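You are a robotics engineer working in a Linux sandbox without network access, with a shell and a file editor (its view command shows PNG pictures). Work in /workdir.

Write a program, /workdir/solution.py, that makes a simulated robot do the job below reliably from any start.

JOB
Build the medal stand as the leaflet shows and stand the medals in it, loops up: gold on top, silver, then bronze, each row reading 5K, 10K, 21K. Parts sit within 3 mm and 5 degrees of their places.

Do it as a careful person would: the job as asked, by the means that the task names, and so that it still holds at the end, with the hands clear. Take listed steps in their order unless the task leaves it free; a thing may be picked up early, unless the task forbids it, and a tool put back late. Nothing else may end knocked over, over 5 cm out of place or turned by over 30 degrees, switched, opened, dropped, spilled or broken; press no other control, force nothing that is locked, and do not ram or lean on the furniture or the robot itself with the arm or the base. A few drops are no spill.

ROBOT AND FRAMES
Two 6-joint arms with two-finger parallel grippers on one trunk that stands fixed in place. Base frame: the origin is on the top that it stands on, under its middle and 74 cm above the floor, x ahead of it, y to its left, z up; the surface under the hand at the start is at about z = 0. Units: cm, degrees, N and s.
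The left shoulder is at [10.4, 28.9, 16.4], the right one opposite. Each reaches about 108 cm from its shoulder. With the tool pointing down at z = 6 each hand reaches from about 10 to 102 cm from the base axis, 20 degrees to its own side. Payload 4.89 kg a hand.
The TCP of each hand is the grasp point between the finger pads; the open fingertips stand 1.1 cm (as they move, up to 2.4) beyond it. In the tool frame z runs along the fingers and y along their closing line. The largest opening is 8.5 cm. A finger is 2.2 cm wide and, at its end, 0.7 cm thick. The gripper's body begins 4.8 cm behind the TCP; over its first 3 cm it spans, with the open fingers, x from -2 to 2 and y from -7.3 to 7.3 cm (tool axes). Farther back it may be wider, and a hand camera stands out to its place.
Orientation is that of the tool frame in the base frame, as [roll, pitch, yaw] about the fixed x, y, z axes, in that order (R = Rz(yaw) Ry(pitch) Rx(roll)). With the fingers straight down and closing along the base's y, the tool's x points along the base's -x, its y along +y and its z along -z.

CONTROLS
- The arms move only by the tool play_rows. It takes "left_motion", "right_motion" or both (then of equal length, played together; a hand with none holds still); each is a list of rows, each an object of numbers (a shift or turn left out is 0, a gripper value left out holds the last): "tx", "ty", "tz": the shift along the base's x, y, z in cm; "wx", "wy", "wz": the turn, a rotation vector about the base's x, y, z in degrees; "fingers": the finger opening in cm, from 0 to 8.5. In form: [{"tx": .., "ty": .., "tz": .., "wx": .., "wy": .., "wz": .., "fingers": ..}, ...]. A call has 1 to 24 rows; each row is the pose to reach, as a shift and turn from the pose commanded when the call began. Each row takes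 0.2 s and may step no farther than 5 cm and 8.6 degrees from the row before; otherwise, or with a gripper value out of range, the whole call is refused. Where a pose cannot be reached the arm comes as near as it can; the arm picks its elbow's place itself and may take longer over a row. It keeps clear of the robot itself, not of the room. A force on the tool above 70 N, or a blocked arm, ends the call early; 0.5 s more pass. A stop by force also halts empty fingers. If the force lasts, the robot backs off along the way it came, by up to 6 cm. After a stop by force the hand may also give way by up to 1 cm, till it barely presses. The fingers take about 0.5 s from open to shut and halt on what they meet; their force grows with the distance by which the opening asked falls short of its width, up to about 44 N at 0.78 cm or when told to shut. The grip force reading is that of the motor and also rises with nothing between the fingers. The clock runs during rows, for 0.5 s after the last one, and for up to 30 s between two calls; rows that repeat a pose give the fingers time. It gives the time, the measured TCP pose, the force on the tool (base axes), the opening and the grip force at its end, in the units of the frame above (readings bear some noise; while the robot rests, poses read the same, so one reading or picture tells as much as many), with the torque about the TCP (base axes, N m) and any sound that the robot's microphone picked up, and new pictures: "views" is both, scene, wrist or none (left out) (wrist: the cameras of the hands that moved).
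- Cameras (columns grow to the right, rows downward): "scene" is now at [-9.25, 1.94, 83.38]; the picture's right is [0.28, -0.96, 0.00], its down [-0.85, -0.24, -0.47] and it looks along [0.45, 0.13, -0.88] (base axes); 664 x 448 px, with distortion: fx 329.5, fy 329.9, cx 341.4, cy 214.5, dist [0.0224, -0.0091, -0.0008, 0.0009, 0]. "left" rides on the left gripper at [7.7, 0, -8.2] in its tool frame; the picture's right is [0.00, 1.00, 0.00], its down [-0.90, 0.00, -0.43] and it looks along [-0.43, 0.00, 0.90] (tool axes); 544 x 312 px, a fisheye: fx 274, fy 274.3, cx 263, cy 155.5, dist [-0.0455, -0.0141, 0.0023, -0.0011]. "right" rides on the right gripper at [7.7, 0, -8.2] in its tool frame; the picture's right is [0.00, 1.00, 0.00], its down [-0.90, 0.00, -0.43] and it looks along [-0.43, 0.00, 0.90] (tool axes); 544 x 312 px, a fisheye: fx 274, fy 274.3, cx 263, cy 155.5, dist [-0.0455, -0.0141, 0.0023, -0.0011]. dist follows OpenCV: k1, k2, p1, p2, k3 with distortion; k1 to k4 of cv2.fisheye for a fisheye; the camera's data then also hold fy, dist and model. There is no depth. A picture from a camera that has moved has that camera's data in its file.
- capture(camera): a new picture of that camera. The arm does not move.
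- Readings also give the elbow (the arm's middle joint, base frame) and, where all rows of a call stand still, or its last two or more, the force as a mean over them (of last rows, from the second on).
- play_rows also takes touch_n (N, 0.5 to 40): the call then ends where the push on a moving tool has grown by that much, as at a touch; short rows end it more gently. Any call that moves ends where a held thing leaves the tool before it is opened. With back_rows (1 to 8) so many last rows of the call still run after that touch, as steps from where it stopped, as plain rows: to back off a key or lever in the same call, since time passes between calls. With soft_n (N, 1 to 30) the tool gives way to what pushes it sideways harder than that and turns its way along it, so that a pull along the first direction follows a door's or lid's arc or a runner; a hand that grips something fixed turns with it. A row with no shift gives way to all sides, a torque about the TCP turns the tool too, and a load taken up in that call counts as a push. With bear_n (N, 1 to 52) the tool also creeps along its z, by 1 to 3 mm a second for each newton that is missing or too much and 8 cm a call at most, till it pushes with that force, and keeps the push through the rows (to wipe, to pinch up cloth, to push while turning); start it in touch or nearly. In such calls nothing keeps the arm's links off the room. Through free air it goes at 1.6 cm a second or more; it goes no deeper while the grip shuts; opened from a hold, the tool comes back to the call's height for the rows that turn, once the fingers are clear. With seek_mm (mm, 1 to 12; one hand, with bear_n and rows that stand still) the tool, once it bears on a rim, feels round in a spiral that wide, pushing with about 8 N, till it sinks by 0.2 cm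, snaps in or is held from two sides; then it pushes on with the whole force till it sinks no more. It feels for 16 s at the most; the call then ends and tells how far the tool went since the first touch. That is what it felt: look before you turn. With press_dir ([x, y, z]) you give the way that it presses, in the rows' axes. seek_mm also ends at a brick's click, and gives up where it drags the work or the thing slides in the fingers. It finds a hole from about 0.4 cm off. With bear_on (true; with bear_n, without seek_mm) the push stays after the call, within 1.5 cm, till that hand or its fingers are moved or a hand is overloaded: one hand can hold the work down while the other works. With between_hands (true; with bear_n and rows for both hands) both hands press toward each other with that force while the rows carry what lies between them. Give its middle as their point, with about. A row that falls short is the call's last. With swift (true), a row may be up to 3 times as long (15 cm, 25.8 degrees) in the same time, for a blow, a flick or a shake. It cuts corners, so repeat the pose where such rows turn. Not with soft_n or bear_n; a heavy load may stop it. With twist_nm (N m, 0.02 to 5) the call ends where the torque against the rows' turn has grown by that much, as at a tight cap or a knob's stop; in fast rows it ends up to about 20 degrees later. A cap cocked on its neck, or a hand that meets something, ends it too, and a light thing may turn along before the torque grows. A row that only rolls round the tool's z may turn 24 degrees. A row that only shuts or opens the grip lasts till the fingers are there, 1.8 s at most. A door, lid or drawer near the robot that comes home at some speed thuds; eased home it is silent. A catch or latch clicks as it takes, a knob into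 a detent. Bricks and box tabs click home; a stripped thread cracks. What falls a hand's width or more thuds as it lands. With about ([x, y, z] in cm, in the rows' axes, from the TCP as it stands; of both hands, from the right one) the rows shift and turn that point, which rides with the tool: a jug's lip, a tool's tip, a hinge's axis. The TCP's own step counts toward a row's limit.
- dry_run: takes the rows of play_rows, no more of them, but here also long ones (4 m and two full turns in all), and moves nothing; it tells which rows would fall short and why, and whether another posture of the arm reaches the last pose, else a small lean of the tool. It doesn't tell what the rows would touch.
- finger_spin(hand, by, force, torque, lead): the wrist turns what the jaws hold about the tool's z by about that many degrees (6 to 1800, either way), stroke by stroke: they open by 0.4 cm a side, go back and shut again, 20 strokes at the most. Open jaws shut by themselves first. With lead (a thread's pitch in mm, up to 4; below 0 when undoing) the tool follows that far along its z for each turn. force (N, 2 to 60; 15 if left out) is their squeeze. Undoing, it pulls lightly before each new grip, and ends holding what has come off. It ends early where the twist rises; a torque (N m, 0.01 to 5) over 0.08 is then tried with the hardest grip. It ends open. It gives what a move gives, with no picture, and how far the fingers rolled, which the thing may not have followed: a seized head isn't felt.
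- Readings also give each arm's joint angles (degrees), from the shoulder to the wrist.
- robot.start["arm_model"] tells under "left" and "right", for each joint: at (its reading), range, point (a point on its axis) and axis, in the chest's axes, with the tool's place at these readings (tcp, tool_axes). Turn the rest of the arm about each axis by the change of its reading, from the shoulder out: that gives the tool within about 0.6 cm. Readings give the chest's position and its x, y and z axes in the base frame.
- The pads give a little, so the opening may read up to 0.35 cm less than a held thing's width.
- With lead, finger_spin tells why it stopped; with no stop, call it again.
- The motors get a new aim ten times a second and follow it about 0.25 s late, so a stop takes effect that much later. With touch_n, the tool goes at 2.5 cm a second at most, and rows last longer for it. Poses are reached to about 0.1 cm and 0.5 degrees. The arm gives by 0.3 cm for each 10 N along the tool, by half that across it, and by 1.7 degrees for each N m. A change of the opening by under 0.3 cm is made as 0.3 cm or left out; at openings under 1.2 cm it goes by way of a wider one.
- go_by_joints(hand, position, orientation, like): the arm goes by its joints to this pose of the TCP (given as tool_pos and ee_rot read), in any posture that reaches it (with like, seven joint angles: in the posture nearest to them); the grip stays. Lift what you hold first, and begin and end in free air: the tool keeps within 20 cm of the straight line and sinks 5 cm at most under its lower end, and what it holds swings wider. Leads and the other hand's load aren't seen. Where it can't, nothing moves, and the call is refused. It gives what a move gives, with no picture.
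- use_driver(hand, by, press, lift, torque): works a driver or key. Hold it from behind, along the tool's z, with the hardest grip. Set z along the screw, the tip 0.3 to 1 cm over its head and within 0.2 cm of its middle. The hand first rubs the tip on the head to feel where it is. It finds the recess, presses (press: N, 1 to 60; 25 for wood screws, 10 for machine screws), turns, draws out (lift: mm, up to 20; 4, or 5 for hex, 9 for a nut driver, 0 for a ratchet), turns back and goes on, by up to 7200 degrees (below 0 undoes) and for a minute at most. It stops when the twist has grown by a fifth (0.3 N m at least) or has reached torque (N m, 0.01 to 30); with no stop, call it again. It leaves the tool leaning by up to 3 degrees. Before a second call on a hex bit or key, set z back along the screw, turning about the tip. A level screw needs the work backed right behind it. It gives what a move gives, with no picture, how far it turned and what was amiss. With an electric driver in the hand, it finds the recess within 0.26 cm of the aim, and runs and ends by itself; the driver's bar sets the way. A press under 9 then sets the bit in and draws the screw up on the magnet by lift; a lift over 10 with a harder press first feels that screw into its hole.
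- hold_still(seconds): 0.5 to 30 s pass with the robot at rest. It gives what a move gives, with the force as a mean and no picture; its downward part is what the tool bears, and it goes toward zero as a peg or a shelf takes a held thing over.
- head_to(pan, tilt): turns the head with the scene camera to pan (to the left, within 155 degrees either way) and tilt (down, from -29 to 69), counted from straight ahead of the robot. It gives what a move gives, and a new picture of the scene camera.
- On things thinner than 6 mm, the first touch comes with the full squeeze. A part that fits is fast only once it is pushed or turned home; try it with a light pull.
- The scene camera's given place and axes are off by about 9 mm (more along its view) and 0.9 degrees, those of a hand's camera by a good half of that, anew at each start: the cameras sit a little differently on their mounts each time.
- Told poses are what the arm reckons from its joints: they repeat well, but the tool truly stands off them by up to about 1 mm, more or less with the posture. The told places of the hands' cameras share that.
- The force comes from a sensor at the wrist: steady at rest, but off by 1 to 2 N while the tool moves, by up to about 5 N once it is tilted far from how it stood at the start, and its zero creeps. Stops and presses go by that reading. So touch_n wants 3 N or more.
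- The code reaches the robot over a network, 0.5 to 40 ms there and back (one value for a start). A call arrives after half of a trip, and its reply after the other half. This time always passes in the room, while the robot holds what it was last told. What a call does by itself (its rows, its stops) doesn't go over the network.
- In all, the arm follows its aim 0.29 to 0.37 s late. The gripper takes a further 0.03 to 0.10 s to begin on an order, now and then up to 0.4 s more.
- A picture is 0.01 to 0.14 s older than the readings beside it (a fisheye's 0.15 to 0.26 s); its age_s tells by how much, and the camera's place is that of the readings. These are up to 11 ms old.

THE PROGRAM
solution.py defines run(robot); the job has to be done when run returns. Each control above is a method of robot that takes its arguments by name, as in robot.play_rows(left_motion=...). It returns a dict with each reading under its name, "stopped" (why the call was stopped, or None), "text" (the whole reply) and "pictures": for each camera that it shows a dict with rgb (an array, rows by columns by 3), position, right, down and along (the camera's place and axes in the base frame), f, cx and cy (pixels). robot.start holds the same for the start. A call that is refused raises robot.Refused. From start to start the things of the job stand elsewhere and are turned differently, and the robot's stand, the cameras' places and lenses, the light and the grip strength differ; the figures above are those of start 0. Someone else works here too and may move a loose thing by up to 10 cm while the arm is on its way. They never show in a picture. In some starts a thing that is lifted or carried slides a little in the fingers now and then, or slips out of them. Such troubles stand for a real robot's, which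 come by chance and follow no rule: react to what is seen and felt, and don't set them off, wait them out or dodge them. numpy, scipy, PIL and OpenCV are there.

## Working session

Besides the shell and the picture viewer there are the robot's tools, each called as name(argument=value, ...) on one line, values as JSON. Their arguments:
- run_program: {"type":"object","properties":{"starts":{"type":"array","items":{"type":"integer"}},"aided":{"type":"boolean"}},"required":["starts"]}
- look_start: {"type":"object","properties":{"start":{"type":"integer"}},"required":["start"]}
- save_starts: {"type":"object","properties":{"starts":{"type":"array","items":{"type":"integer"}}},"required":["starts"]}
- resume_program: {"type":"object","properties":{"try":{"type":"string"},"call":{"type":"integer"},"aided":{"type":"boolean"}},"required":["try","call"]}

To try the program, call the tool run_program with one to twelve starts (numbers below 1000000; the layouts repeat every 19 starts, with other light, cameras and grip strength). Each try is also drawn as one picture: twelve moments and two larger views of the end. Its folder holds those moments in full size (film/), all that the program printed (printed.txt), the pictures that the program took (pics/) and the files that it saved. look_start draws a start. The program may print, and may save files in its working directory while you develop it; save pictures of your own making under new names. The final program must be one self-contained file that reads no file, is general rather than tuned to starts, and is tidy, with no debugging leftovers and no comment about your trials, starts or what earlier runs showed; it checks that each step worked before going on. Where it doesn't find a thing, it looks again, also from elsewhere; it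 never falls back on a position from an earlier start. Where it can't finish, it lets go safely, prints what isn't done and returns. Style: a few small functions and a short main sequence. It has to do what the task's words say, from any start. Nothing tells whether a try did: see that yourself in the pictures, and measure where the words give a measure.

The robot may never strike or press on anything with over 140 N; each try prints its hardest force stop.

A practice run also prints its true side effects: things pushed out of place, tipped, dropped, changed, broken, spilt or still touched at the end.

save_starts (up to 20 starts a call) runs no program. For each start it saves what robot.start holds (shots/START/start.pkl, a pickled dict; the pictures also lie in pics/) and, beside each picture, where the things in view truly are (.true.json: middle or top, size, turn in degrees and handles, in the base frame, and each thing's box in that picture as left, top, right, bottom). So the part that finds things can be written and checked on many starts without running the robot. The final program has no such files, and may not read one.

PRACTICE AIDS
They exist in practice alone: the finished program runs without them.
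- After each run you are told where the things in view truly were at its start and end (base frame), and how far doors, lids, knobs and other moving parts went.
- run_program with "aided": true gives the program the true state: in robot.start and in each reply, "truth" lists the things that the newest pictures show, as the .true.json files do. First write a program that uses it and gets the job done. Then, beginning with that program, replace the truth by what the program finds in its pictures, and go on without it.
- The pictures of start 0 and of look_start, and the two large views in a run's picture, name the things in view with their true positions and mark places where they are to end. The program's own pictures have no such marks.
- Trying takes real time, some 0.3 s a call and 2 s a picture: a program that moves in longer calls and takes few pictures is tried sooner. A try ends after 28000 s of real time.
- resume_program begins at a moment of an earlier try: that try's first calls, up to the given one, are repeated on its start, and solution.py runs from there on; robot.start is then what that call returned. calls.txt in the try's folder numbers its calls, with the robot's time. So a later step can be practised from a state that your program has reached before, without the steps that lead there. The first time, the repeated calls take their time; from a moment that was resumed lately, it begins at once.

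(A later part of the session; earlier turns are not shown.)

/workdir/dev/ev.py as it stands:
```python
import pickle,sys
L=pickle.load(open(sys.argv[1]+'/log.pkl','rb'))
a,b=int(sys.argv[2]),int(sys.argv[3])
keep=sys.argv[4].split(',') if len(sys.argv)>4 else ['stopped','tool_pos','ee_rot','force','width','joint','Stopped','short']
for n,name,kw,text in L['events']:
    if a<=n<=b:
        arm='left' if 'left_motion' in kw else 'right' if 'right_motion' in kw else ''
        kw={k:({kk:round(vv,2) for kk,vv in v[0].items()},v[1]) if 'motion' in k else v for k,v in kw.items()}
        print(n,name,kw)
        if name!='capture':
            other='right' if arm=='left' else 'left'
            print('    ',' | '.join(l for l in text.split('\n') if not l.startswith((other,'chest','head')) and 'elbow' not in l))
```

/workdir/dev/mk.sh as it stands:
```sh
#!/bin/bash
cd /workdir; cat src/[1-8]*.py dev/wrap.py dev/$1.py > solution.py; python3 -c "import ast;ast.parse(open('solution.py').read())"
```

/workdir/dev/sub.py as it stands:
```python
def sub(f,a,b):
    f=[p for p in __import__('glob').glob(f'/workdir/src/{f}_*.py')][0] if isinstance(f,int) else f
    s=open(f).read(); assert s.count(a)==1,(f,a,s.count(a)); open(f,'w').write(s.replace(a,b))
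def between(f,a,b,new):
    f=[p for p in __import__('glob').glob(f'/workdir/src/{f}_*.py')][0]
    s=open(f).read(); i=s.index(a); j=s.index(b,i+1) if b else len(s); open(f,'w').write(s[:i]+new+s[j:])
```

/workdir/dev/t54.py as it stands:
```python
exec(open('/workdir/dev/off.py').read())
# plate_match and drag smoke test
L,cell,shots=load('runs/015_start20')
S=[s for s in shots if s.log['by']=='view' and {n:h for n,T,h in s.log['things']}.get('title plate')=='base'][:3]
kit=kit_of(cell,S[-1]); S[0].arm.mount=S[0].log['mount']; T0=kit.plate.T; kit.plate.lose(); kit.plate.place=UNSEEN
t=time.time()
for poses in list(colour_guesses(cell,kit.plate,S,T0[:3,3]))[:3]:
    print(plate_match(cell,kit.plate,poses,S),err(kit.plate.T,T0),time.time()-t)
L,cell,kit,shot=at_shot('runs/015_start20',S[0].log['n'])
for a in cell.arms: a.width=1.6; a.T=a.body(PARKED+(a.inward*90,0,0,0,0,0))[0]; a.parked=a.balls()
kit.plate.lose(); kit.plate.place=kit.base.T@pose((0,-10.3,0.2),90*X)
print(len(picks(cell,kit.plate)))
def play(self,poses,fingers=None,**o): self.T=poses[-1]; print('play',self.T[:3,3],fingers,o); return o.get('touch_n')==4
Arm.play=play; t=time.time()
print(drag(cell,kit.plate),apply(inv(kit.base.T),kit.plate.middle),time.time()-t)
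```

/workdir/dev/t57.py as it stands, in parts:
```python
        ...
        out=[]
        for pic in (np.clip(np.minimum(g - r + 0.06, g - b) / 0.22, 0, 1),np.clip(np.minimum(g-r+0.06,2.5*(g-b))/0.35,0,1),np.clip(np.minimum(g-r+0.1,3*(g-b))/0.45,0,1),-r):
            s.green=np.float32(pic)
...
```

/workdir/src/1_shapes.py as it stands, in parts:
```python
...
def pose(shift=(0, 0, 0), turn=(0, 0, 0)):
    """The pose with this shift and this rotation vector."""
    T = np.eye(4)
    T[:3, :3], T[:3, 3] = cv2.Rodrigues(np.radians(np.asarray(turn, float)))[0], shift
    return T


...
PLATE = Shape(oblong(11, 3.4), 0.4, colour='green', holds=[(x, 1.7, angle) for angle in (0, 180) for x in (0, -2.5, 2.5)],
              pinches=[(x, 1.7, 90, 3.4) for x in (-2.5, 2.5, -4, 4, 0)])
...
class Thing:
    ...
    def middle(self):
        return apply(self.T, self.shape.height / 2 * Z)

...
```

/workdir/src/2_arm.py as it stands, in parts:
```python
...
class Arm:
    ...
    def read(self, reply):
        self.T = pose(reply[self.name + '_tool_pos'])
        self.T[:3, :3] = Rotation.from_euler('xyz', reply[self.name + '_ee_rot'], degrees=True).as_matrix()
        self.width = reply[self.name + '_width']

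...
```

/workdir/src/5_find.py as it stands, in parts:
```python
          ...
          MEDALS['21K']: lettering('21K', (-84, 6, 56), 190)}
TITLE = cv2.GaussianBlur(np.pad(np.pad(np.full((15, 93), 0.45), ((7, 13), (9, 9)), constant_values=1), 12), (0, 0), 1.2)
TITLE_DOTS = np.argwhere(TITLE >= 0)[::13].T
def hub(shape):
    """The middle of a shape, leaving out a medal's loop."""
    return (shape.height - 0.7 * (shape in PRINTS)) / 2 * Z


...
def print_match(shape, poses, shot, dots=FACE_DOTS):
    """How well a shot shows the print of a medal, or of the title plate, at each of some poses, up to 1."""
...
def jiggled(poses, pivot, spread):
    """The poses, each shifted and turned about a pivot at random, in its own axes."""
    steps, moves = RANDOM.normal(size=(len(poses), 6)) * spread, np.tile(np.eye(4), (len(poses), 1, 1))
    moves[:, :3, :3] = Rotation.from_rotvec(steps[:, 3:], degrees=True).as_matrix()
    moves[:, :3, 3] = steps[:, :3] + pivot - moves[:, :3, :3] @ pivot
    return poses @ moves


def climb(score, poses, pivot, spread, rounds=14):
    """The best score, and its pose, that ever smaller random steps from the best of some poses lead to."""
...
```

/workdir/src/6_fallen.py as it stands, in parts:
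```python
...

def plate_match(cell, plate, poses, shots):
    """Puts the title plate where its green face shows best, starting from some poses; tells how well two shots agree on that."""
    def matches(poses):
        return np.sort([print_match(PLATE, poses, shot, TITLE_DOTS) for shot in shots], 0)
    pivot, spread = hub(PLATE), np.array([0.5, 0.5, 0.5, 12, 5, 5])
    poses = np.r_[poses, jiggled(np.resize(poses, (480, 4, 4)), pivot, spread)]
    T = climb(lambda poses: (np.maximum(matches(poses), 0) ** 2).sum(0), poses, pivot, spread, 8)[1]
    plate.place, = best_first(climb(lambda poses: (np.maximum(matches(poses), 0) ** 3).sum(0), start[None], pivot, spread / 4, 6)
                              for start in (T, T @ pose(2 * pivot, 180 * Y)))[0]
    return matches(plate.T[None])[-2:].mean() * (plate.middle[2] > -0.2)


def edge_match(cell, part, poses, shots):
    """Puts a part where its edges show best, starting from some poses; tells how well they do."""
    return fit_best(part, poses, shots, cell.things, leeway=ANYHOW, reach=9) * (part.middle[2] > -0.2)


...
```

```bash
cd /workdir && python3 - <<'EOF'
exec(open('/workdir/dev/sub.py').read())
sub(3,"np.minimum(g - r + 0.06, g - b) / 0.22","np.minimum(g - r + 0.06, 2.5 * (g - b)) / 0.35")
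between(5,"TITLE = cv2.Gauss","\n\ndef hub",'''TITLE_STROKES = [[(23, 31), (23, 18), (28, 29), (34, 18), (34, 31)], [(40, 18), (43, 25), (47, 18), (43, 25), (43, 31)],
                 [(57, 31), (57, 18), (63, 20), (60, 25), (65, 31)], [(68, 31), (72, 18), (77, 31)],
                 [(88, 19), (83, 19), (81, 25), (83, 30), (88, 30)], [(100, 18), (95, 18), (95, 31), (100, 31)],
                 [(110, 19), (106, 19), (106, 23), (111, 26), (111, 30), (106, 31)]]
TITLE = cv2.GaussianBlur(cv2.polylines(np.pad(np.ones((35, 111)), 12), list(map(np.int32, TITLE_STROKES)), False, 0, 2), (0, 0), 1.2)
PLATE_DOTS, TITLE_DOTS = np.argwhere(TITLE >= 0)[::13].T, np.mgrid[16:34:2, 19:116].reshape(2, -1)[:, ::2]
''')
between(6,"def plate_match","def edge_match",'''def plate_match(cell, plate, poses, shots):
    """Puts the title plate where its face and then its title show best, from some poses; tells how well two shots agree."""
    def matches(poses, dots):
        return np.sort([np.maximum(print_match(PLATE, poses, shot, dots), 0) for shot in shots], 0)
    pivot, spread = hub(PLATE), np.array([0.5, 0.5, 0.5, 12, 5, 5])
    starts = np.r_[poses, jiggled(np.resize(poses, (480, 4, 4)), pivot, spread)]
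    T = climb(lambda poses: (matches(poses, PLATE_DOTS) ** 2).sum(0), starts, pivot, spread, 8)[1]
    starts = np.r_[poses, jiggled(np.resize([T, T @ pose(2 * pivot, 180 * Y)], (960, 4, 4)), pivot, spread / 3)]
    plate.place = climb(lambda poses: (matches(poses, TITLE_DOTS) ** 3).sum(0), starts, pivot, spread / 4, 10)[1]
    return matches(plate.T[None], TITLE_DOTS)[-2:].mean() * (plate.middle[2] > -0.2)


''')
EOF
cat dev/sub.py; grep -n "def hub" -B12 src/5_find.py | cut -c1-100; OMP_NUM_THREADS=1 python3 dev/t54.py | head -20
```

```text
def sub(f,a,b):
    f=[p for p in __import__('glob').glob(f'/workdir/src/{f}_*.py')][0] if isinstance(f,int) else f
    s=open(f).read(); assert s.count(a)==1,(f,a,s.count(a)); open(f,'w').write(s.replace(a,b))
def between(f,a,b,new):
    f=[p for p in __import__('glob').glob(f'/workdir/src/{f}_*.py')][0]
    s=open(f).read(); i=s.index(a); j=s.index(b,i+1) if b else len(s); open(f,'w').write(s[:i]+new+s[j:])
166-
167-
168-PRINTS = {MEDALS['5K']: lettering('5K', (-49, 20), 202), MEDALS['10K']: lettering('10K', (-89, -
169-          MEDALS['21K']: lettering('21K', (-84, 6, 56), 190)}
170-TITLE_STROKES = [[(23, 31), (23, 18), (28, 29), (34, 18), (34, 31)], [(40, 18), (43, 25), (47, 1
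171-                 [(57, 31), (57, 18), (63, 20), (60, 25), (65, 31)], [(68, 31), (72, 18), (77, 3
172-                 [(88, 19), (83, 19), (81, 25), (83, 30), (88, 30)], [(100, 18), (95, 18), (95, 
173-                 [(110, 19), (106, 19), (106, 23), (111, 26), (111, 30), (106, 31)]]
174-TITLE = cv2.GaussianBlur(cv2.polylines(np.pad(np.ones((35, 111)), 12), list(map(np.int32, TITLE_
175-PLATE_DOTS, TITLE_DOTS = np.argwhere(TITLE >= 0)[::13].T, np.mgrid[16:34:2, 19:116].reshape(2, -
176-
177-
178:def hub(shape):
0.570486851336052 [ 0.136  0.172 -0.173  1.208 -0.271 -0.57 ] 1.225698471069336
0.5688047686374893 [ 0.118  0.183 -0.209  0.949  0.088 -0.271] 1.9888341426849365
0.570599307848316 [ 0.134  0.198 -0.186  1.643 -0.003 -0.41 ] 2.7399630546569824
0
play [15.272  5.217 15.065] 1.2 {}
play [15.272  5.217  9.834] None {'touch_n': 8}
play [15.272  5.217  1.834] 0 {'touch_n': 4}
play [12.674  3.717  1.834] None {'bear_n': 5, 'press_dir': [0, 0, -1]}
play [12.674  3.717  8.834] 1.2 {}
True [ -2.583 -13.526   0.199] 3.6229755878448486
```

```bash
cd /workdir && dev/mk.sh e12 && cp -r src old/src_v6
```

```text
(no output)
```

run_program(starts=[28,29,30,36,2,7], aided=true)

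```text
start 28: the program ran to its end; ended at 3455 s after 1577 calls; force stops 0; side effects: md bronzek was dropped, not set down; md rail1 was dropped, not set down; md bronzek was dropped, not set down; md goldk was dropped, not set down; md silverk was dropped, not set down; picture: runs/020_start28/film.png
truly, at the start (base frame, cm): medal stand base middle [22.9, -6.2, 1.0], turned -6.0 degrees; stepped side middle [22.5, 21.4, 6.1], turned -52.0 degrees; stepped side middle [25.6, 17.4, 6.1], turned -52.0 degrees; slotted rail middle [39.9, 32.4, 1.4], turned 3.0 degrees; slotted rail middle [35.3, 38.8, 1.4], turned -2.0 degrees; slotted rail middle [32.3, 48.5, 1.4], turned -167.0 degrees; title plate middle [19.9, -30.0, 2.3], turned -94.0 degrees; round bronze medal middle [29.9, -30.7, 3.5], turned -94.0 degrees; six sided bronze medal middle [34.4, -37.4, 3.4], turned -94.0 degrees; square bronze medal middle [25.3, -23.9, 3.3], turned -94.0 degrees; round silver medal middle [35.3, -24.6, 3.5], turned -94.0 degrees; six sided silver medal middle [24.5, -36.7, 3.4], turned -94.0 degrees; square silver medal middle [30.3, -24.3, 3.3], turned -94.0 degrees; round gold medal middle [24.9, -30.3, 3.5], turned -94.0 degrees; six sided gold medal middle [29.5, -37.0, 3.4], turned -94.0 degrees; square gold medal middle [34.9, -31.0, 3.3], turned -94.0 degrees
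truly, at the end (base frame, cm): medal stand base middle [23.0, -6.1, 1.0], turned -7.0 degrees; stepped side middle [34.1, -5.9, 6.1], turned -7.0 degrees; stepped side middle [12.2, -3.4, 6.1], turned -7.0 degrees; slotted rail middle [22.6, -9.6, 5.1], turned -6.0 degrees; slotted rail middle [23.1, -4.6, 8.1], turned -7.0 degrees; slotted rail middle [23.8, 0.3, 11.1], turned 174.0 degrees; title plate middle [22.0, -14.5, 2.7], turned -7.0 degrees; round bronze medal middle [16.4, -8.9, 7.9], turned -7.0 degrees; six sided bronze medal middle [22.6, -9.4, 7.8], turned 174.0 degrees; square bronze medal middle [23.4, -12.2, 2.2], turned -97.0 degrees; round silver medal middle [16.8, -3.9, 10.9], turned -7.0 degrees; six sided silver medal middle [23.1, -4.6, 10.8], turned -7.0 degrees; square silver medal middle [29.5, -5.4, 10.7], turned -7.0 degrees; round gold medal middle [25.9, -5.6, 2.2], turned 44.0 degrees; six sided gold medal middle [23.8, 0.3, 13.8], turned -6.0 degrees; square gold medal middle [30.2, -0.4, 13.7], turned -6.0 degrees

start 29: the program ran to its end; ended at 2189 s after 1022 calls; force stops 0; side effects: md goldk was dropped, not set down; md goldk was dropped, not set down; md goldk was dropped, not set down; md silverk was dropped, not set down; md rail2 was dropped, not set down; picture: runs/020_start29/film.png
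truly, at the start (base frame, cm): medal stand base middle [28.9, 10.3, 1.0], turned 17.0 degrees; stepped side middle [37.9, 36.8, 6.1], turned -92.0 degrees; stepped side middle [37.7, 31.8, 6.1], turned -92.0 degrees; slotted rail middle [39.7, 42.9, 1.4], turned 1.0 degrees; slotted rail middle [36.4, 49.0, 1.4], turned 3.0 degrees; slotted rail middle [28.6, 57.7, 1.4], turned 0.0 degrees; title plate middle [21.8, -22.1, 2.3], turned -68.0 degrees; round bronze medal middle [31.0, -18.3, 3.5], turned -68.0 degrees; six sided bronze medal middle [38.1, -22.4, 3.4], turned -68.0 degrees; square bronze medal middle [24.0, -14.3, 3.3], turned -68.0 degrees; round silver medal middle [33.3, -10.5, 3.5], turned -68.0 degrees; six sided silver medal middle [28.8, -26.1, 3.4], turned -68.0 degrees; square silver medal middle [28.6, -12.4, 3.3], turned -68.0 degrees; round gold medal middle [26.4, -20.2, 3.5], turned -68.0 degrees; six sided gold medal middle [33.4, -24.3, 3.4], turned -68.0 degrees; square gold medal middle [35.7, -16.4, 3.3], turned -68.0 degrees
truly, at the end (base frame, cm): medal stand base middle [28.7, 10.7, 1.0], turned 17.0 degrees; stepped side middle [38.7, 15.3, 6.1], turned 17.0 degrees; stepped side middle [17.7, 8.9, 6.1], turned 17.0 degrees; slotted rail middle [26.7, 16.8, 11.1], turned 17.0 degrees; slotted rail middle [29.7, 7.3, 5.1], turned 17.0 degrees; slotted rail middle [28.3, 12.0, 8.1], turned 17.0 degrees; title plate middle [31.2, 2.5, 2.7], turned -163.0 degrees; round bronze medal middle [23.5, 5.3, 7.9], turned 17.0 degrees; six sided bronze medal middle [29.6, 7.3, 7.8], turned 17.0 degrees; square bronze medal middle [35.9, 9.2, 7.7], turned 17.0 degrees; round silver medal middle [22.1, 10.2, 10.9], turned 17.0 degrees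; six sided silver medal middle [28.2, 12.2, 10.8], turned 17.0 degrees; square silver medal middle [34.4, 13.9, 10.7], turned 17.0 degrees; round gold medal middle [20.4, 14.9, 13.9], turned -163.0 degrees; six sided gold medal middle [25.6, 3.7, 2.2], turned -103.0 degrees; square gold medal middle [32.9, 18.7, 13.7], turned 17.0 degrees

start 30: the program ran to its end; ended at 5222 s after 2072 calls; force stops 0; side effects: md goldk was dropped, not set down; md rail1 was dropped, not set down; md bronzek was dropped, not set down; md goldk was dropped, not set down; picture: runs/020_start30/film.png
truly, at the start (base frame, cm): medal stand base middle [35.8, 8.0, 1.0], turned -92.0 degrees; stepped side middle [44.4, 33.7, 6.1], turned -97.0 degrees; stepped side middle [43.8, 28.7, 6.1], turned -97.0 degrees; slotted rail middle [44.2, 42.1, 1.4], turned 171.0 degrees; slotted rail middle [44.0, 51.7, 1.4], turned -12.0 degrees; slotted rail middle [30.9, 63.7, 1.4], turned -169.0 degrees; title plate middle [15.7, -19.0, 2.3], turned -90.0 degrees; round bronze medal middle [25.7, -18.9, 3.5], turned -90.0 degrees; six sided bronze medal middle [30.7, -25.3, 3.4], turned -90.0 degrees; square bronze medal middle [20.6, -12.6, 3.3], turned -90.0 degrees; round silver medal middle [30.6, -12.5, 3.5], turned -90.0 degrees; six sided silver medal middle [20.7, -25.4, 3.4], turned -90.0 degrees; square silver medal middle [25.6, -12.5, 3.3], turned -90.0 degrees; round gold medal middle [20.7, -19.0, 3.5], turned -90.0 degrees; six sided gold medal middle [25.7, -25.3, 3.4], turned -90.0 degrees; square gold medal middle [30.7, -18.9, 3.3], turned -90.0 degrees
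truly, at the end (base frame, cm): medal stand base middle [35.8, 8.0, 1.0], turned -92.0 degrees; stepped side middle [37.5, 19.0, 6.1], turned -92.0 degrees; stepped side middle [37.0, -3.0, 6.1], turned -91.0 degrees; slotted rail middle [42.3, 7.8, 11.1], turned -92.0 degrees; slotted rail middle [37.3, 8.0, 8.1], turned 89.0 degrees; slotted rail middle [32.3, 8.1, 5.1], turned 89.0 degrees; title plate middle [27.3, 8.2, 2.7], turned -92.0 degrees; round bronze medal middle [35.2, 7.0, 4.6], turned -69.0 degrees; six sided bronze medal middle [30.7, -25.8, 3.2], turned -89.0 degrees; square bronze medal middle [32.2, 1.7, 7.7], turned -91.0 degrees; round silver medal middle [37.4, 14.3, 10.9], turned -91.0 degrees; six sided silver medal middle [37.3, 8.0, 10.8], turned -91.0 degrees; square silver medal middle [37.1, 1.5, 10.7], turned -91.0 degrees; round gold medal middle [42.4, 14.2, 13.9], turned -92.0 degrees; six sided gold medal middle [42.3, 7.8, 13.8], turned -92.0 degrees; square gold medal middle [42.1, 1.6, 13.7], turned -92.0 degrees

start 36: the program ran to its end; ended at 832 s after 455 calls; force stops 0; side effects: none; picture: runs/020_start36/film.png
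truly, at the start (base frame, cm): medal stand base middle [33.8, -8.8, 1.0], turned 91.0 degrees; stepped side middle [33.5, 15.0, 6.1], turned -90.0 degrees; stepped side middle [33.5, 10.0, 6.1], turned -90.0 degrees; slotted rail middle [56.3, 17.0, 1.4], turned -159.0 degrees; slotted rail middle [45.9, 28.2, 1.4], turned -1.0 degrees; slotted rail middle [29.1, 40.1, 1.4], turned 17.0 degrees; title plate middle [23.7, -43.9, 2.3], turned -74.0 degrees; round bronze medal middle [33.4, -41.2, 3.5], turned -74.0 degrees; six sided bronze medal middle [39.9, -45.9, 3.4], turned -74.0 degrees; square bronze medal middle [26.8, -36.4, 3.3], turned -74.0 degrees; round silver medal middle [36.4, -33.6, 3.5], turned -74.0 degrees; six sided silver medal middle [30.3, -48.7, 3.4], turned -74.0 degrees; square silver medal middle [31.6, -35.0, 3.3], turned -74.0 degrees; round gold medal middle [28.5, -42.5, 3.5], turned -74.0 degrees; six sided gold medal middle [35.1, -47.3, 3.4], turned -74.0 degrees; square gold medal middle [38.2, -39.8, 3.3], turned -74.0 degrees
truly, at the end (base frame, cm): medal stand base middle [33.7, -8.8, 1.0], turned 91.0 degrees; stepped side middle [32.5, -19.9, 6.1], turned 91.0 degrees; stepped side middle [33.5, 11.3, 6.0], turned -90.0 degrees; slotted rail middle [56.3, 17.0, 1.4], turned -159.0 degrees; slotted rail middle [45.9, 28.2, 1.4], turned -1.0 degrees; slotted rail middle [29.1, 40.1, 1.4], turned 17.0 degrees; title plate middle [23.7, -43.9, 2.3], turned -74.0 degrees; round bronze medal middle [33.4, -41.2, 3.5], turned -74.0 degrees; six sided bronze medal middle [39.9, -45.9, 3.4], turned -74.0 degrees; square bronze medal middle [26.8, -36.4, 3.3], turned -74.0 degrees; round silver medal middle [36.4, -33.6,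 3.5], turned -74.0 degrees; six sided silver medal middle [30.3, -48.7, 3.4], turned -74.0 degrees; square silver medal middle [31.6, -35.0, 3.3], turned -74.0 degrees; round gold medal middle [28.5, -42.5, 3.5], turned -74.0 degrees; six sided gold medal middle [35.1, -47.3, 3.4], turned -74.0 degrees; square gold medal middle [38.2, -39.8, 3.3], turned -74.0 degrees

start 2: the program ran to its end; ended at 1601 s after 759 calls; force stops 0; side effects: md bronzek was dropped, not set down; md rail0 was dropped, not set down; md bronzek was dropped, not set down; md silverk was dropped, not set down; picture: runs/020_start2/film.png
truly, at the start (base frame, cm): medal stand base middle [25.8, 10.5, 1.0], turned -85.0 degrees; stepped side middle [31.0, 35.8, 6.1], turned -91.0 degrees; stepped side middle [30.9, 30.8, 6.1], turned -91.0 degrees; slotted rail middle [33.7, 41.4, 1.4], turned 0.0 degrees; slotted rail middle [44.0, 47.8, 1.4], turned 8.0 degrees; slotted rail middle [28.5, 60.3, 1.4], turned -168.0 degrees; title plate middle [28.0, -19.5, 2.3], turned -93.0 degrees; round bronze medal middle [38.0, -20.0, 3.5], turned -93.0 degrees; six sided bronze medal middle [42.7, -26.6, 3.4], turned -93.0 degrees; square bronze medal middle [33.3, -13.3, 3.3], turned -93.0 degrees; round silver medal middle [43.3, -13.8, 3.5], turned -93.0 degrees; six sided silver medal middle [32.7, -26.1, 3.4], turned -93.0 degrees; square silver medal middle [38.3, -13.6, 3.3], turned -93.0 degrees; round gold medal middle [33.0, -19.7, 3.5], turned -93.0 degrees; six sided gold medal middle [37.7, -26.4, 3.4], turned -93.0 degrees; square gold medal middle [43.0, -20.2, 3.3], turned -93.0 degrees
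truly, at the end (base frame, cm): medal stand base middle [26.0, 10.5, 1.0], turned -85.0 degrees; stepped side middle [28.4, -0.4, 6.1], turned -85.0 degrees; stepped side middle [26.5, 21.6, 6.1], turned -85.0 degrees; slotted rail middle [32.4, 11.1, 11.1], turned 95.0 degrees; slotted rail middle [22.5, 10.2, 5.1], turned -85.0 degrees; slotted rail middle [27.4, 10.6, 8.1], turned 95.0 degrees; title plate middle [17.5, 9.8, 2.7], turned -85.0 degrees; round bronze medal middle [21.9, 16.6, 7.9], turned 95.0 degrees; six sided bronze medal middle [22.5, 10.2, 7.8], turned -85.0 degrees; square bronze medal middle [23.0, 3.8, 7.7], turned 95.0 degrees; round silver medal middle [26.9, 17.0, 10.9], turned -85.0 degrees; six sided silver medal middle [27.4, 10.6, 10.8], turned -85.0 degrees; square silver medal middle [27.9, 4.2, 10.7], turned -85.0 degrees; round gold medal middle [32.0, 17.4, 13.9], turned -85.0 degrees; six sided gold medal middle [32.4, 11.0, 13.8], turned -85.0 degrees; square gold medal middle [33.0, 4.6, 13.7], turned -85.0 degrees

start 7: the program ran to its end; ended at 2637 s after 1178 calls; force stops 0; side effects: md silverk was dropped, not set down; md goldk was dropped, not set down; md bronzek was dropped, not set down; picture: runs/020_start7/film.png
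truly, at the start (base frame, cm): medal stand base middle [25.3, 8.7, 1.0], turned -172.0 degrees; stepped side middle [36.2, 33.2, 6.1], turned -67.0 degrees; stepped side middle [38.1, 28.6, 6.1], turned -67.0 degrees; slotted rail middle [33.0, 65.7, 1.4], turned 2.0 degrees; slotted rail middle [40.4, 46.1, 1.4], turned -14.0 degrees; slotted rail middle [41.6, 55.4, 1.4], turned 2.0 degrees; title plate middle [14.1, -17.8, 2.3], turned -94.0 degrees; round bronze medal middle [24.1, -18.4, 3.5], turned -94.0 degrees; six sided bronze medal middle [28.7, -25.1, 3.4], turned -94.0 degrees; square bronze medal middle [19.5, -11.7, 3.3], turned -94.0 degrees; round silver medal middle [29.5, -12.3, 3.5], turned -94.0 degrees; six sided silver medal middle [18.7, -24.5, 3.4], turned -94.0 degrees; square silver medal middle [24.5, -12.0, 3.3], turned -94.0 degrees; round gold medal middle [19.1, -18.1, 3.5], turned -94.0 degrees; six sided gold medal middle [23.7, -24.8, 3.4], turned -94.0 degrees; square gold medal middle [29.1, -18.7, 3.3], turned -94.0 degrees
truly, at the end (base frame, cm): medal stand base middle [25.3, 8.8, 1.0], turned -172.0 degrees; stepped side middle [36.4, 8.9, 6.1], turned -171.0 degrees; stepped side middle [14.6, 5.7, 6.1], turned -172.0 degrees; slotted rail middle [24.8, 12.3, 5.1], turned -172.0 degrees; slotted rail middle [26.3, 2.4, 11.1], turned 8.0 degrees; slotted rail middle [25.5, 7.4, 8.1], turned -172.0 degrees; title plate middle [24.1, 17.2, 2.7], turned -172.0 degrees; round bronze medal middle [31.2, 13.2, 7.9], turned 8.0 degrees; six sided bronze medal middle [24.8, 12.3, 7.8], turned -172.0 degrees; square bronze medal middle [18.5, 11.4, 7.7], turned -172.0 degrees; round silver medal middle [33.7, -8.6, 0.6],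 turned -21.0 degrees; six sided silver medal middle [25.5, 7.4, 10.8], turned -172.0 degrees; square silver medal middle [19.1, 6.5, 10.7], turned -172.0 degrees; round gold medal middle [32.6, 3.4, 13.9], turned -171.0 degrees; six sided gold medal middle [26.2, 2.4, 13.8], turned -172.0 degrees; square gold medal middle [29.2, 3.4, 2.2], turned -76.0 degrees
```

```bash
cd /workdir; python3 dev/sm.py 020_start36 150 | head -80; cat runs/020_start36/printed.txt | head
```

```text
== 020_start36 rlrrrrrrr
76 side right [ 0. -0. 180.] 1.2 0
81 DROP side 13 37 [37.3 -0.6 25.9]
84 MISHAP it slipped out of the fingers
103 wide 5 [(0.25, [36.8, -0.5, 19.2]), (0.18, [32.1, -19.8, 1.0]), (0.48, [33.7, 15.0, 1.2]), (0.92, [34.4, 2.7, 2.6]), (0.91, [34.3, 2.7, 2.6]), (0.
117 close 4 0.94 [30.28 -0.24 2.63] [-0. 1. -0.]
117 FOUND True side [([30.3, -0.3, 2.6], 90, [-0.0, 0.1, 0.0])] 90 base [9. 3. 3.] rack [11. 40.]
125 side left [-90. 0. 0.] 6.4 None
129 take -0.46 6.39
134 in hand 0.76 [-0.01 0.04 0.01] [-0.1 0.1 -0.4] [28. 1. 18.] [ 0. -0. 0.]
166 side right [ 0. -0. 0.] 1.2 0
167 look side rack 0.35 [ 0.02 0.03 -0.01]
173 locate side rack 0.32 [38. -9.4]
179 locate side rack 0.52 [ 33.3 -17.8]
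182 side right [ 0. -0. 0.] 1.2 0
183 look side rack 0.09 [ 0.2 0.53 -0. ]
189 locate side rack 0.55 [ 32.3 -17.5]
192 side right [ 0. -0. 0.] 1.2 0
193 look side rack 0.14 [-0.17 -0.17 0.01]
199 locate side rack 0.46 [32.2 7.7]
206 locate side rack 0.5 [ 35.4 -40.6]
210 side right [ 0. -0. 0.] 1.2 0
211 look side rack 0.3 [-0.1 0.3 -0. ]
217 locate side rack 0.36 [41.8 8.8]
224 locate side rack 0.34 [ 32.6 -18.1]
231 locate side rack 0.31 [ 33.9 -18.9]
231 MISHAP the side rack was not found again
238 side right [ 0. -0. 0.] 1.2 0
239 look side rack 0.39 [-0.33 0.6 -0.01]
245 locate side rack 0.34 [43.9 6.2]
252 locate side rack 0.45 [ 32.6 -18. ]
259 locate side rack 0.22 [ 36.9 -23.4]
259 MISHAP the side rack was not found again
266 side right [ 0. -0. 0.] 1.2 0
267 look side rack 0.33 [-0.26 0.59 -0.01]
273 locate side rack 0.3 [43.3 6.1]
280 locate side rack 0.42 [ 32.4 -18.3]
287 locate side rack 0.37 [ 33.7 -18.9]
287 MISHAP the side rack was not found again
294 side right [ 0. -0. 0.] 1.2 0
295 look side rack 0.33 [-0.28 0.61 -0.01]
301 locate side rack 0.35 [43.9 6.1]
308 locate side rack 0.29 [38.1 0.7]
315 locate side rack 0.57 [ 54.1 -31.3]
329 wide 4 [(0.2, [56.5, -32.1, 1.0]), (0.37, [32.1, 2.2, 0.2]), (0.2, [56.5, -32.1, 1.0]), (0.31, [52.2, -26.1, 3.4]), (0.36, [53.2, -24.5, 9.9]), (0
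346 wide 5 [(0.2, [56.5, -32.1, 1.0]), (0.19, [32.1, 2.7, 0.5]), (0.2, [56.5, -32.1, 1.0]), (0.14, [42.9, -15.1, 2.4]), (0.27, [38.3, -19.8, 6.3]), (0
373 wide 5 [(0.2, [56.5, -32.1, 1.0]), (0.14, [31.7, 2.1, 0.8]), (0.2, [56.5, -32.1, 1.0]), (0.23, [37.9, -20.2, 9.9]), (0.27, [36.2, -20.1, 8.4]), (0
391 wide 5 [(0.2, [56.5, -32.1, 1.0]), (0.21, [30.9, 2.8, 0.5]), (0.2, [56.5, -32.1, 1.0]), (0.28, [37.7, 11.0, 5.0]), (0.28, [31.3, 10.6, 6.9]), (0.2
408 wide 5 [(0.2, [56.5, -32.1, 1.0]), (0.29, [31.5, 2.3, 1.5]), (0.2, [56.5, -32.1, 1.0]), (0.13, [40.9, -6.8, 4.0]), (0.14, [42.6, -15.7, 1.3]), (0.
427 wide 4 [(0.2, [56.5, -32.1, 1.0]), (0.29, [31.2, 2.7, -0.2]), (0.2, [56.5, -32.1, 1.0]), (0.15, [35.9, 32.2, 8.4]), (0.17, [37.4, 32.2, 7.0]), (0.
451 wide 5 [(0.2, [56.5, -32.1, 1.0]), (0.0, [32.8, 2.2, 0.7]), (0.2, [56.5, -32.1, 1.0]), (0.21, [32.0, -22.3, 7.2]), (0.23, [27.5, -22.6, 3.0]), (0.
451 FOUND False side [([32.5, -19.9, 6.1], 0, [24.0, -12.2, -0.1])] 0 base [-24. -22. 6.] rack [27. 2.]
451 Stopped: no hand can take the side to its place. Not in place: side, title plate, rail, rail, rail, gold 5K medal, gold 10K medal, gold 21K medal,
```

```bash
cd /workdir && for r in 28 29 30 2 7; do echo == $r; grep -E "DROP|FOUND|DRAG|ABANDON|Stopped|Trace" runs/020_start$r/dbg.txt | sed 's/  */ /g; s/ medal//' | cut -c1-150; done | head -130
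```

```text
== 28
125 DROP title plate 2 24 [ 19.9 -29.9 15.3]
170 FOUND True title plate [([19.9, -30.1, 2.3], 0, [0.1, -0.0, 0.0])] 1 base [ -1. -24. 2.] rack [-7. -0.]
228 DROP rail 19 38 [37.1 17.8 29.5]
266 FOUND True rail [([36.6, 18.0, 1.4], 0, [0.0, -0.1, 0.0])] 0 base [11. 25. 1.] rack [ 6. 49.]
323 DROP gold 5K 13 22 [ 21.9 -12.1 24.9]
368 FOUND True gold 5K [([25.8, -5.5, 2.2], 90, [0.1, 0.1, 0.0])] 90 base [3. 1. 2.] rack [-3. 25.]
368 DRAG False [0. 0. 0.]
456 FOUND True gold 5K [([25.8, -5.5, 2.2], 90, [0.1, 0.1, 0.2])] 90 base [3. 1. 2.] rack [-3. 25.]
456 DRAG False [0. 0. 0.]
505 FOUND True gold 5K [([25.8, -5.5, 2.2], 90, [0.1, 0.0, 0.1])] 90 base [3. 1. 2.] rack [-3. 25.]
556 FOUND True gold 5K [([25.8, -5.5, 2.2], 90, [0.0, 0.0, 0.2])] 90 base [3. 1. 2.] rack [-3. 25.]
574 ABANDON gold 5K
738 DROP silver 21K 8 24 [ 30.9 -18.4 26.4]
779 FOUND True silver 21K [([30.1, -17.8, 1.7], 66, [0.0, 0.0, 0.1])] 65 base [ 8. -11. 2.] rack [ 2. 13.]
786 DRAG True [6. 0. 0.]
823 FOUND True silver 21K [([35.9, -18.3, 1.7], 60, [0.0, 0.0, 0.1])] 60 base [ 14. -11. 2.] rack [ 8. 13.]
893 DROP bronze 10K 11 31 [ 33.5 -26.3 26. ]
937 FOUND True bronze 10K [([26.3, -29.4, 2.2], 58, [0.1, 0.0, 0.1])] 56 base [ 6. -23. 2.] rack [-1. 1.]
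993 DROP bronze 21K 16 26 [ 29. -11.5 25.8]
1261 FOUND True bronze 21K [([23.4, -12.7, 3.4], 90, [0.0, 0.1, 0.1])] 91 base [ 1. -7. 3.] rack [-5. 18.]
1274 DRAG True [6. 0. 0.]
1309 FOUND True bronze 21K [([23.5, -12.1, 2.2], 90, [0.0, 0.1, 0.0])] 90 base [ 1. -6. 2.] rack [-5. 18.]
1309 DRAG False [0. 0. 0.]
1359 FOUND True bronze 21K [([23.5, -12.1, 2.2], 90, [0.1, 0.1, -0.0])] 90 base [ 1. -6. 2.] rack [-5. 18.]
1359 DRAG False [0. 0. 0.]
1413 FOUND True bronze 21K [([23.5, -12.1, 2.2], 90, [0.0, 0.1, -0.0])] 90 base [ 1. -6. 2.] rack [-5. 18.]
1413 DRAG False [0. 0. 0.]
1430 ABANDON bronze 21K
== 29
126 DROP title plate 17 24 [31.5 2.4 19.1]
165 FOUND True title plate [([31.8, 2.6, 3.2], 5, [0.1, -0.1, 0.1])] 6 base [ 0. -8. 3.] rack [11. 19.]
226 DROP rail 4 39 [29.7 56.7 19.5]
266 FOUND True rail [([27.9, 61.7, 1.3], 90, [0.0, -0.0, 0.0])] 90 base [15. 49. 1.] rack [30. 75.]
343 DROP gold 5K 11 20 [26.5 0.2 26. ]
384 FOUND True gold 5K [([32.3, -4.1, 0.2], 90, [0.2, -0.0, 0.2])] 90 base [ -1. -15. 0.] rack [ 9. 13.]
432 DROP gold 10K 16 24 [32.4 7.6 27.9]
478 FOUND True gold 10K [([26.6, 2.8, 3.4], 106, [-0.0, 0.0, 0.0])] 109 base [-4. -7. 3.] rack [ 6. 21.]
489 DRAG True [-3. 0. 0.]
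524 FOUND True gold 10K [([25.6, 3.7, 2.2], 90, [0.1, 0.1, 0.1])] 90 base [-5. -5. 2.] rack [ 6. 22.]
524 DRAG False [0. 0. 0.]
570 FOUND True gold 10K [([25.6, 3.7, 2.2], 90, [0.1, 0.0, 0.1])] 90 base [-5. -6. 2.] rack [ 6. 22.]
570 DRAG False [0. 0. 0.]
617 FOUND True gold 10K [([25.6, 3.7, 2.2], 90, [0.0, 0.1, 0.1])] 90 base [-5. -6. 2.] rack [ 6. 23.]
617 DRAG False [0. 0. 0.]
636 ABANDON gold 10K
714 DROP gold 21K 7 22 [37.6 -9.5 27.4]
757 FOUND True gold 21K [([39.6, -8.5, 0.2], 90, [-0.0, -0.0, 0.1])] 90 base [ 5. -21. 0.] rack [14. 6.]
849 DROP silver 21K 11 24 [33.5 0.7 27.8]
892 FOUND True silver 21K [([28.7, -3.1, 0.2], 90, [-0.0, 0.0, 0.1])] 90 base [ -4. -13. 0.] rack [ 6. 15.]
== 30
136 DROP title plate 2 21 [ 15.7 -18.9 15.3]
175 FOUND True title plate [([15.7, -19.1, 2.3], 0, [0.1, 0.1, 0.1])] 1 base [ 28. -19. 2.] rack [-7. -0.]
250 DROP rail 29 46 [44.9 21.5 19.5]
288 FOUND True rail [([44.1, 21.4, 3.4], 0, [-0.0, -0.1, 0.0])] 0 base [-13. 8. 3.] rack [21. 40.]
368 DROP gold 10K 5 20 [ 28.6 -22.6 26.3]
410 FOUND True gold 10K [([25.7, -25.1, 3.5], 3, [-0.0, 0.0, -0.1])] 3 base [33. -9. 3.] rack [ 2. -6.]
439 DROP gold 21K 9 16 [40. -4.5 26. ]
482 FOUND True gold 21K [([43.4, -8.3, 1.3], 92, [0.0, -0.0, 0.1])] 93 base [16. 8. 1.] rack [20. 10.]
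638 FOUND True bronze 5K [([25.7, -19.0, 3.5], 0, [-0.0, 0.1, -0.1])] 1 base [27. -9. 3.] rack [2. 0.]
647 DROP bronze 5K 12 24 [33.5 6.4 27.7]
952 FOUND False bronze 5K [([35.2, 7.3, 4.6], 74, [-2.2, 4.7, 19.5])] 0 base [-4. -3. 24.] rack [10. 31.]
961 DROP bronze 10K 2 40 [ 30.8 -25.8 16.9]
1340 FOUND False bronze 10K [([30.7, -25.8, 3.2], 60, [0.0, 0.5, 18.7])] 1 base [33. -4. 22.] rack [ 7. -6.]
1692 FOUND False bronze 5K [([35.2, 7.0, 4.6], 68, [-2.2, 5.0, 19.5])] 0 base [-4. -3. 24.] rack [10. 31.]
1692 ABANDON bronze 5K
2069 FOUND False bronze 10K [([30.7, -25.8, 3.2], 60, [0.0, 0.5, 18.7])] 1 base [33. -4. 22.] rack [ 8. -6.]
2069 ABANDON bronze 10K
== 2
127 DROP title plate 13 24 [20.8 3.6 21.3]
165 FOUND True title plate [([22.0, 14.5, 2.2], 90, [-0.0, 0.0, 0.1])] 90 base [-4. -4. 2.] rack [-15. 34.]
263 DROP rail 9 23 [36.5 32.4 20.1]
302 FOUND True rail [([37.3, 36.8, 3.4], 0, [0.0, -0.0, 0.0])] 0 base [-25. 14. 3.] rack [-1. 57.]
374 DROP gold 21K 3 22 [ 43. -20.2 21.4]
416 FOUND True gold 21K [([43.0, -20.2, 3.3], 0, [-0.0, -0.0, -0.0])] 1 base [32. 14. 3.] rack [ 8. -0.]
464 DROP silver 10K 5 28 [ 33.2 -23.9 26.9]
504 FOUND True silver 10K [([32.5, -25.9, 3.5], 4, [0.0, -0.0, -0.1])] 3 base [37. 4. 3.] rack [-3. -6.]
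556 DROP bronze 5K 19 30 [24.6 13.4 28.2]
597 FOUND True bronze 5K [([21.9, 11.9, 6.7], 90, [-0.0, 0.0, -0.1])] 90 base [-2. -4. 7.] rack [-15. 31.]
669 DROP bronze 21K 8 21 [29.4 -4.6 25.9]
710 FOUND True bronze 21K [([29.6, -7.4, 1.2], 68, [-0.1, 0.0, 0.0])] 66 base [18. 2. 1.] rack [-7. 12.]
== 7
129 DROP title plate 2 35 [ 14.2 -17.7 15.4]
171 FOUND True title plate [([14.1, -17.8, 2.3], 0, [0.1, -0.0, 0.0])] 1 base [15. 25. 2.] rack [-7. -0.]
272 DROP rail 3 55 [40.5 46.3 19.4]
307 FOUND True rail [([41.6, 51.3, 1.3], 90, [0.1, 0.2, 0.0])] 90 base [-22. -40. 1.] rack [16. 71.]
408 DROP gold 21K 30 50 [25.2 -6. 26.2]
452 FOUND True gold 21K [([29.2, 3.4, 2.2], 90, [-0.0, 0.0, 0.1])] 90 base [-3. 6. 2.] rack [ 6. 22.]
460 DRAG True [-1.5 -2.6 0. ]
494 FOUND True gold 21K [([29.2, 3.4, 2.2], 90, [-0.0, 0.0, 0.1])] 90 base [-3. 6. 2.] rack [ 6. 22.]
502 DRAG True [-1.5 -2.6 0. ]
538 FOUND True gold 21K [([29.2, 3.4, 2.2], 90, [-0.1, 0.0, 0.1])] 90 base [-3. 6. 2.] rack [ 6. 22.]
546 DRAG True [-1.5 -2.6 0. ]
581 FOUND True gold 21K [([29.2, 3.4, 2.2], 90, [-0.0, 0.1, 0.0])] 90 base [-3. 6. 2.] rack [ 6. 22.]
589 DRAG True [-1.5 -2.6 0. ]
589 ABANDON gold 21K
600 DROP silver 5K 19 52 [31.5 -5.5 27. ]
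646 FOUND True silver 5K [([32.8, -7.4, 0.6], 82, [-0.0, 0.0, 0.0])] 79 base [-5. 17. 1.] rack [10. 11.]
702 FOUND True silver 5K [([33.0, -7.6, 0.6], 82, [0.1, -0.0, 0.1])] 77 base [-5. 17. 1.] rack [11. 11.]
755 FOUND True silver 5K [([33.3, -8.0, 0.6], 82, [-0.0, 0.1, 0.1])] 79 base [-5. 18. 1.] rack [11. 11.]
804 FOUND True silver 5K [([33.8, -8.1, 0.6], 85, [0.0, 0.0, 0.1])] 80 base [-6. 18. 1.] rack [12. 11.]
817 ABANDON silver 5K
872 DROP bronze 5K 14 34 [31.1 -2.5 28.1]
921 FOUND True bronze 5K [([30.3, -1.9, 1.5], 62, [0.1, 0.0, -0.1])] 77 base [-3. 11. 1.] rack [ 8. 17.]
975 FOUND True bronze 5K [([30.0, -2.2, 1.4], 64, [0.1, 0.1, 0.1])] 45 base [-3. 11. 1.] rack [ 7. 17.]
1029 FOUND True bronze 5K [([29.8, -2.3, 1.4], 64, [-0.0, 0.1, -0.1])] 80 base [-3. 12. 1.] rack [ 7. 16.]
1107 DROP bronze 21K 3 54 [ 19.5 -11.6 21.4]
1150 FOUND True bronze 21K [([19.5, -11.7, 3.3], 0, [0.0, 0.0, -0.1])] 1 base [ 9. 19. 3.] rack [-2. 6.]
```

```bash
cd /workdir && f(){ awk -v a=$2 -v b=$3 '$1>=a && $1<=b' runs/020_start$1/dbg.txt | grep -vE "check|wide|look|close" | sed 's/  */ /g' | cut -c1-110; }; f 28 368 574; echo; f 7 452 462; python3 dev/ev.py runs/020_start7 453 460 | cut -c1-260; echo; f 7 646 817; f 7 921 1060
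```

```text
368 FOUND True gold 5K medal [([25.8, -5.5, 2.2], 90, [0.1, 0.1, 0.0])] 90 base [3. 1. 2.] rack [-3. 25.]
368 DRAG False [0. 0. 0.]
375 rail left [ 0. -0. 0.] 2.6 0
379 take 0.0 2.6
456 FOUND True gold 5K medal [([25.8, -5.5, 2.2], 90, [0.1, 0.1, 0.2])] 90 base [3. 1. 2.] rack [-3. 25.]
456 DRAG False [0. 0. 0.]
460 rail right [ 0. -0. 0.] 2.6 0
464 take -0.01 2.6
505 FOUND True gold 5K medal [([25.8, -5.5, 2.2], 90, [0.1, 0.0, 0.1])] 90 base [3. 1. 2.] rack [-3. 25.]
514 gold 5K medal left [ 67. -27. 62.] 5 None
518 take 0.51 4.0
520 MISHAP the gold 5K medal is not where it was
556 FOUND True gold 5K medal [([25.8, -5.5, 2.2], 90, [0.0, 0.0, 0.2])] 90 base [3. 1. 2.] rack [-3. 25.]
564 gold 5K medal right [ 67. -27. 62.] 5 None
568 take 0.35 3.96
570 MISHAP the gold 5K medal is not where it was
574 ABANDON gold 5K medal

452 FOUND True gold 21K medal [([29.2, 3.4, 2.2], 90, [-0.0, 0.0, 0.1])] 90 base [-3. 6. 2.] rack [ 6. 22.]
460 DRAG True [-1.5 -2.6 0. ]
454 play_rows {'right_motion': ({'tx': 8.97, 'ty': -11.61, 'tz': 11.07, 'wx': 13.63, 'wy': 44.93, 'wz': -45.99, 'fingers': 1.2}, 20)}
     clock: 878.4 | right_tool_pos: [27.99, 1.55, 25.33] | right_ee_rot: [-174.3, 25.0, -33.1] | right_force: [1.0, 0.5, -0.2] | right_torque: [-0.03, 0.14, 0.05] | right_width: 1.2 | right_grip_force: 0.0 | right_joint angles: [34.1, -4.5, 0.0, 110.5, 101.5, 
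455 play_rows {'right_motion': ({'tx': 4.11, 'ty': -3.23, 'tz': -4.81, 'wx': 11.36, 'wy': 17.27, 'wz': -23.32, 'fingers': 1.2}, 9)}
     clock: 880.8 | right_tool_pos: [32.1, -1.66, 20.47] | right_ee_rot: [179.9, 45.1, -60.4] | right_force: [1.4, 0.6, 0.1] | right_torque: [-0.06, 0.11, 0.14] | right_width: 1.2 | right_grip_force: 0.1 | right_joint angles: [18.1, -4.2, 0.0, 123.6, 108.0, 46
456 play_rows {'right_motion': ({'tx': 0.0, 'ty': -0.02, 'tz': -10.54, 'wx': -0.05, 'wy': -0.11, 'wz': 0.33}, 10), 'touch_n': 8}
     clock: 886.1 | right_tool_pos: [32.16, -1.68, 9.92] | right_ee_rot: [-180.0, 45.0, -59.8] | right_force: [1.1, 0.7, 0.5] | right_mean force: [1.25, 0.72, 0.55] | right_torque: [-0.1, 0.06, 0.11] | right_width: 1.2 | right_grip_force: 0.0 | right_joint ang
458 play_rows {'right_motion': ({'tx': -2.75, 'ty': 4.66, 'tz': -5.38, 'wx': -0.0, 'wy': 0.0, 'wz': -0.19, 'fingers': 0}, 20), 'touch_n': 4}
     clock: 889.7 | right_tool_pos: [30.41, 1.34, 6.52] | right_ee_rot: [-179.9, 45.0, -59.8] | right_force: [0.6, 0.3, 0.5] | right_torque: [-0.06, 0.03, 0.06] | right_width: 0.0 | right_grip_force: 18.1 | right_joint angles: [23.0, 13.8, 0.0, 133.1, 139.8, 4
459 play_rows {'right_motion': ({'tx': -1.5, 'ty': -2.6, 'tz': 0.0, 'wx': 0.0, 'wy': 0.0, 'wz': -0.0}, 7), 'bear_n': 5, 'press_dir': [0, 0, -1]}
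     clock: 891.8 | right_tool_pos: [28.84, -1.3, 5.58] | right_ee_rot: [-180.0, 45.0, -59.8] | right_force: [1.3, 0.5, 0.3] | right_torque: [-0.05, 0.1, 0.11] | right_width: 0.0 | right_grip_force: 17.9 | right_joint angles: [20.3, 11.5, 0.0, 137.6, 139.5, 45
460 play_rows {'right_motion': ({'tx': 2.49, 'ty': -4.28, 'tz': 4.95, 'wx': 0.0, 'wy': 0.0, 'wz': -0.0, 'fingers': 1.2}, 7)}
     clock: 893.8 | right_tool_pos: [31.31, -5.57, 10.53] | right_ee_rot: [-180.0, 45.0, -60.3] | right_force: [1.1, 0.7, 0.0] | right_mean force: [0.92, 0.65, 0.1] | right_torque: [-0.04, 0.09, 0.09] | right_width: 1.2 | right_grip_force: 0.0 | right_joint an

646 FOUND True silver 5K medal [([32.8, -7.4, 0.6], 82, [-0.0, 0.0, 0.0])] 79 base [-5. 17. 1.] rack [10. 11.]
654 silver 5K medal left [ 52. 91. -91.] 5 None
658 take -0.13 4.08
660 MISHAP the silver 5K medal is not where it was
702 FOUND True silver 5K medal [([33.0, -7.6, 0.6], 82, [0.1, -0.0, 0.1])] 77 base [-5. 17. 1.] rack [11. 11.]
710 silver 5K medal right [ 52. 91. -91.] 5 None
714 take -0.11 4.0
716 MISHAP the silver 5K medal is not where it was
755 FOUND True silver 5K medal [([33.3, -8.0, 0.6], 82, [-0.0, 0.1, 0.1])] 79 base [-5. 18. 1.] rack [11. 11.]
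760 silver 5K medal right [ 76. 58. -58.] 5 None
764 take -0.37 4.8
765 MISHAP it slipped out of the fingers
804 FOUND True silver 5K medal [([33.8, -8.1, 0.6], 85, [0.0, 0.0, 0.1])] 80 base [-6. 18. 1.] rack [12. 11.]
808 silver 5K medal right [90. 0. -0.] 5.680000000000001 None
812 take -0.08 4.72
814 MISHAP the silver 5K medal is not where it was
817 ABANDON silver 5K medal
921 FOUND True bronze 5K medal [([30.3, -1.9, 1.5], 62, [0.1, 0.0, -0.1])] 77 base [-3. 11. 1.] rack [ 8. 17.]
925 bronze 5K medal left [ 69. -69. 69.] 5 None
929 take 0.34 4.08
931 MISHAP the bronze 5K medal is not where it was
975 FOUND True bronze 5K medal [([30.0, -2.2, 1.4], 64, [0.1, 0.1, 0.1])] 45 base [-3. 11. 1.] rack [ 7. 17.]
983 bronze 5K medal right [ 62. 80. -80.] 5 None
987 take 0.0 4.0
989 MISHAP the bronze 5K medal is not where it was
1029 FOUND True bronze 5K medal [([29.8, -2.3, 1.4], 64, [-0.0, 0.1, -0.1])] 80 base [-3. 12. 1.] rack [ 7. 16
1037 bronze 5K medal left [ 69. -69. 69.] 5 None
1041 take -0.07 4.97
1048 in hand 0.5 [ 0.06 0.05 -0.21] [ 5. -1.2 0. ] [34. 0. 20.] [ 0. -0. 180.]
1055 take -0.05 0.52
```

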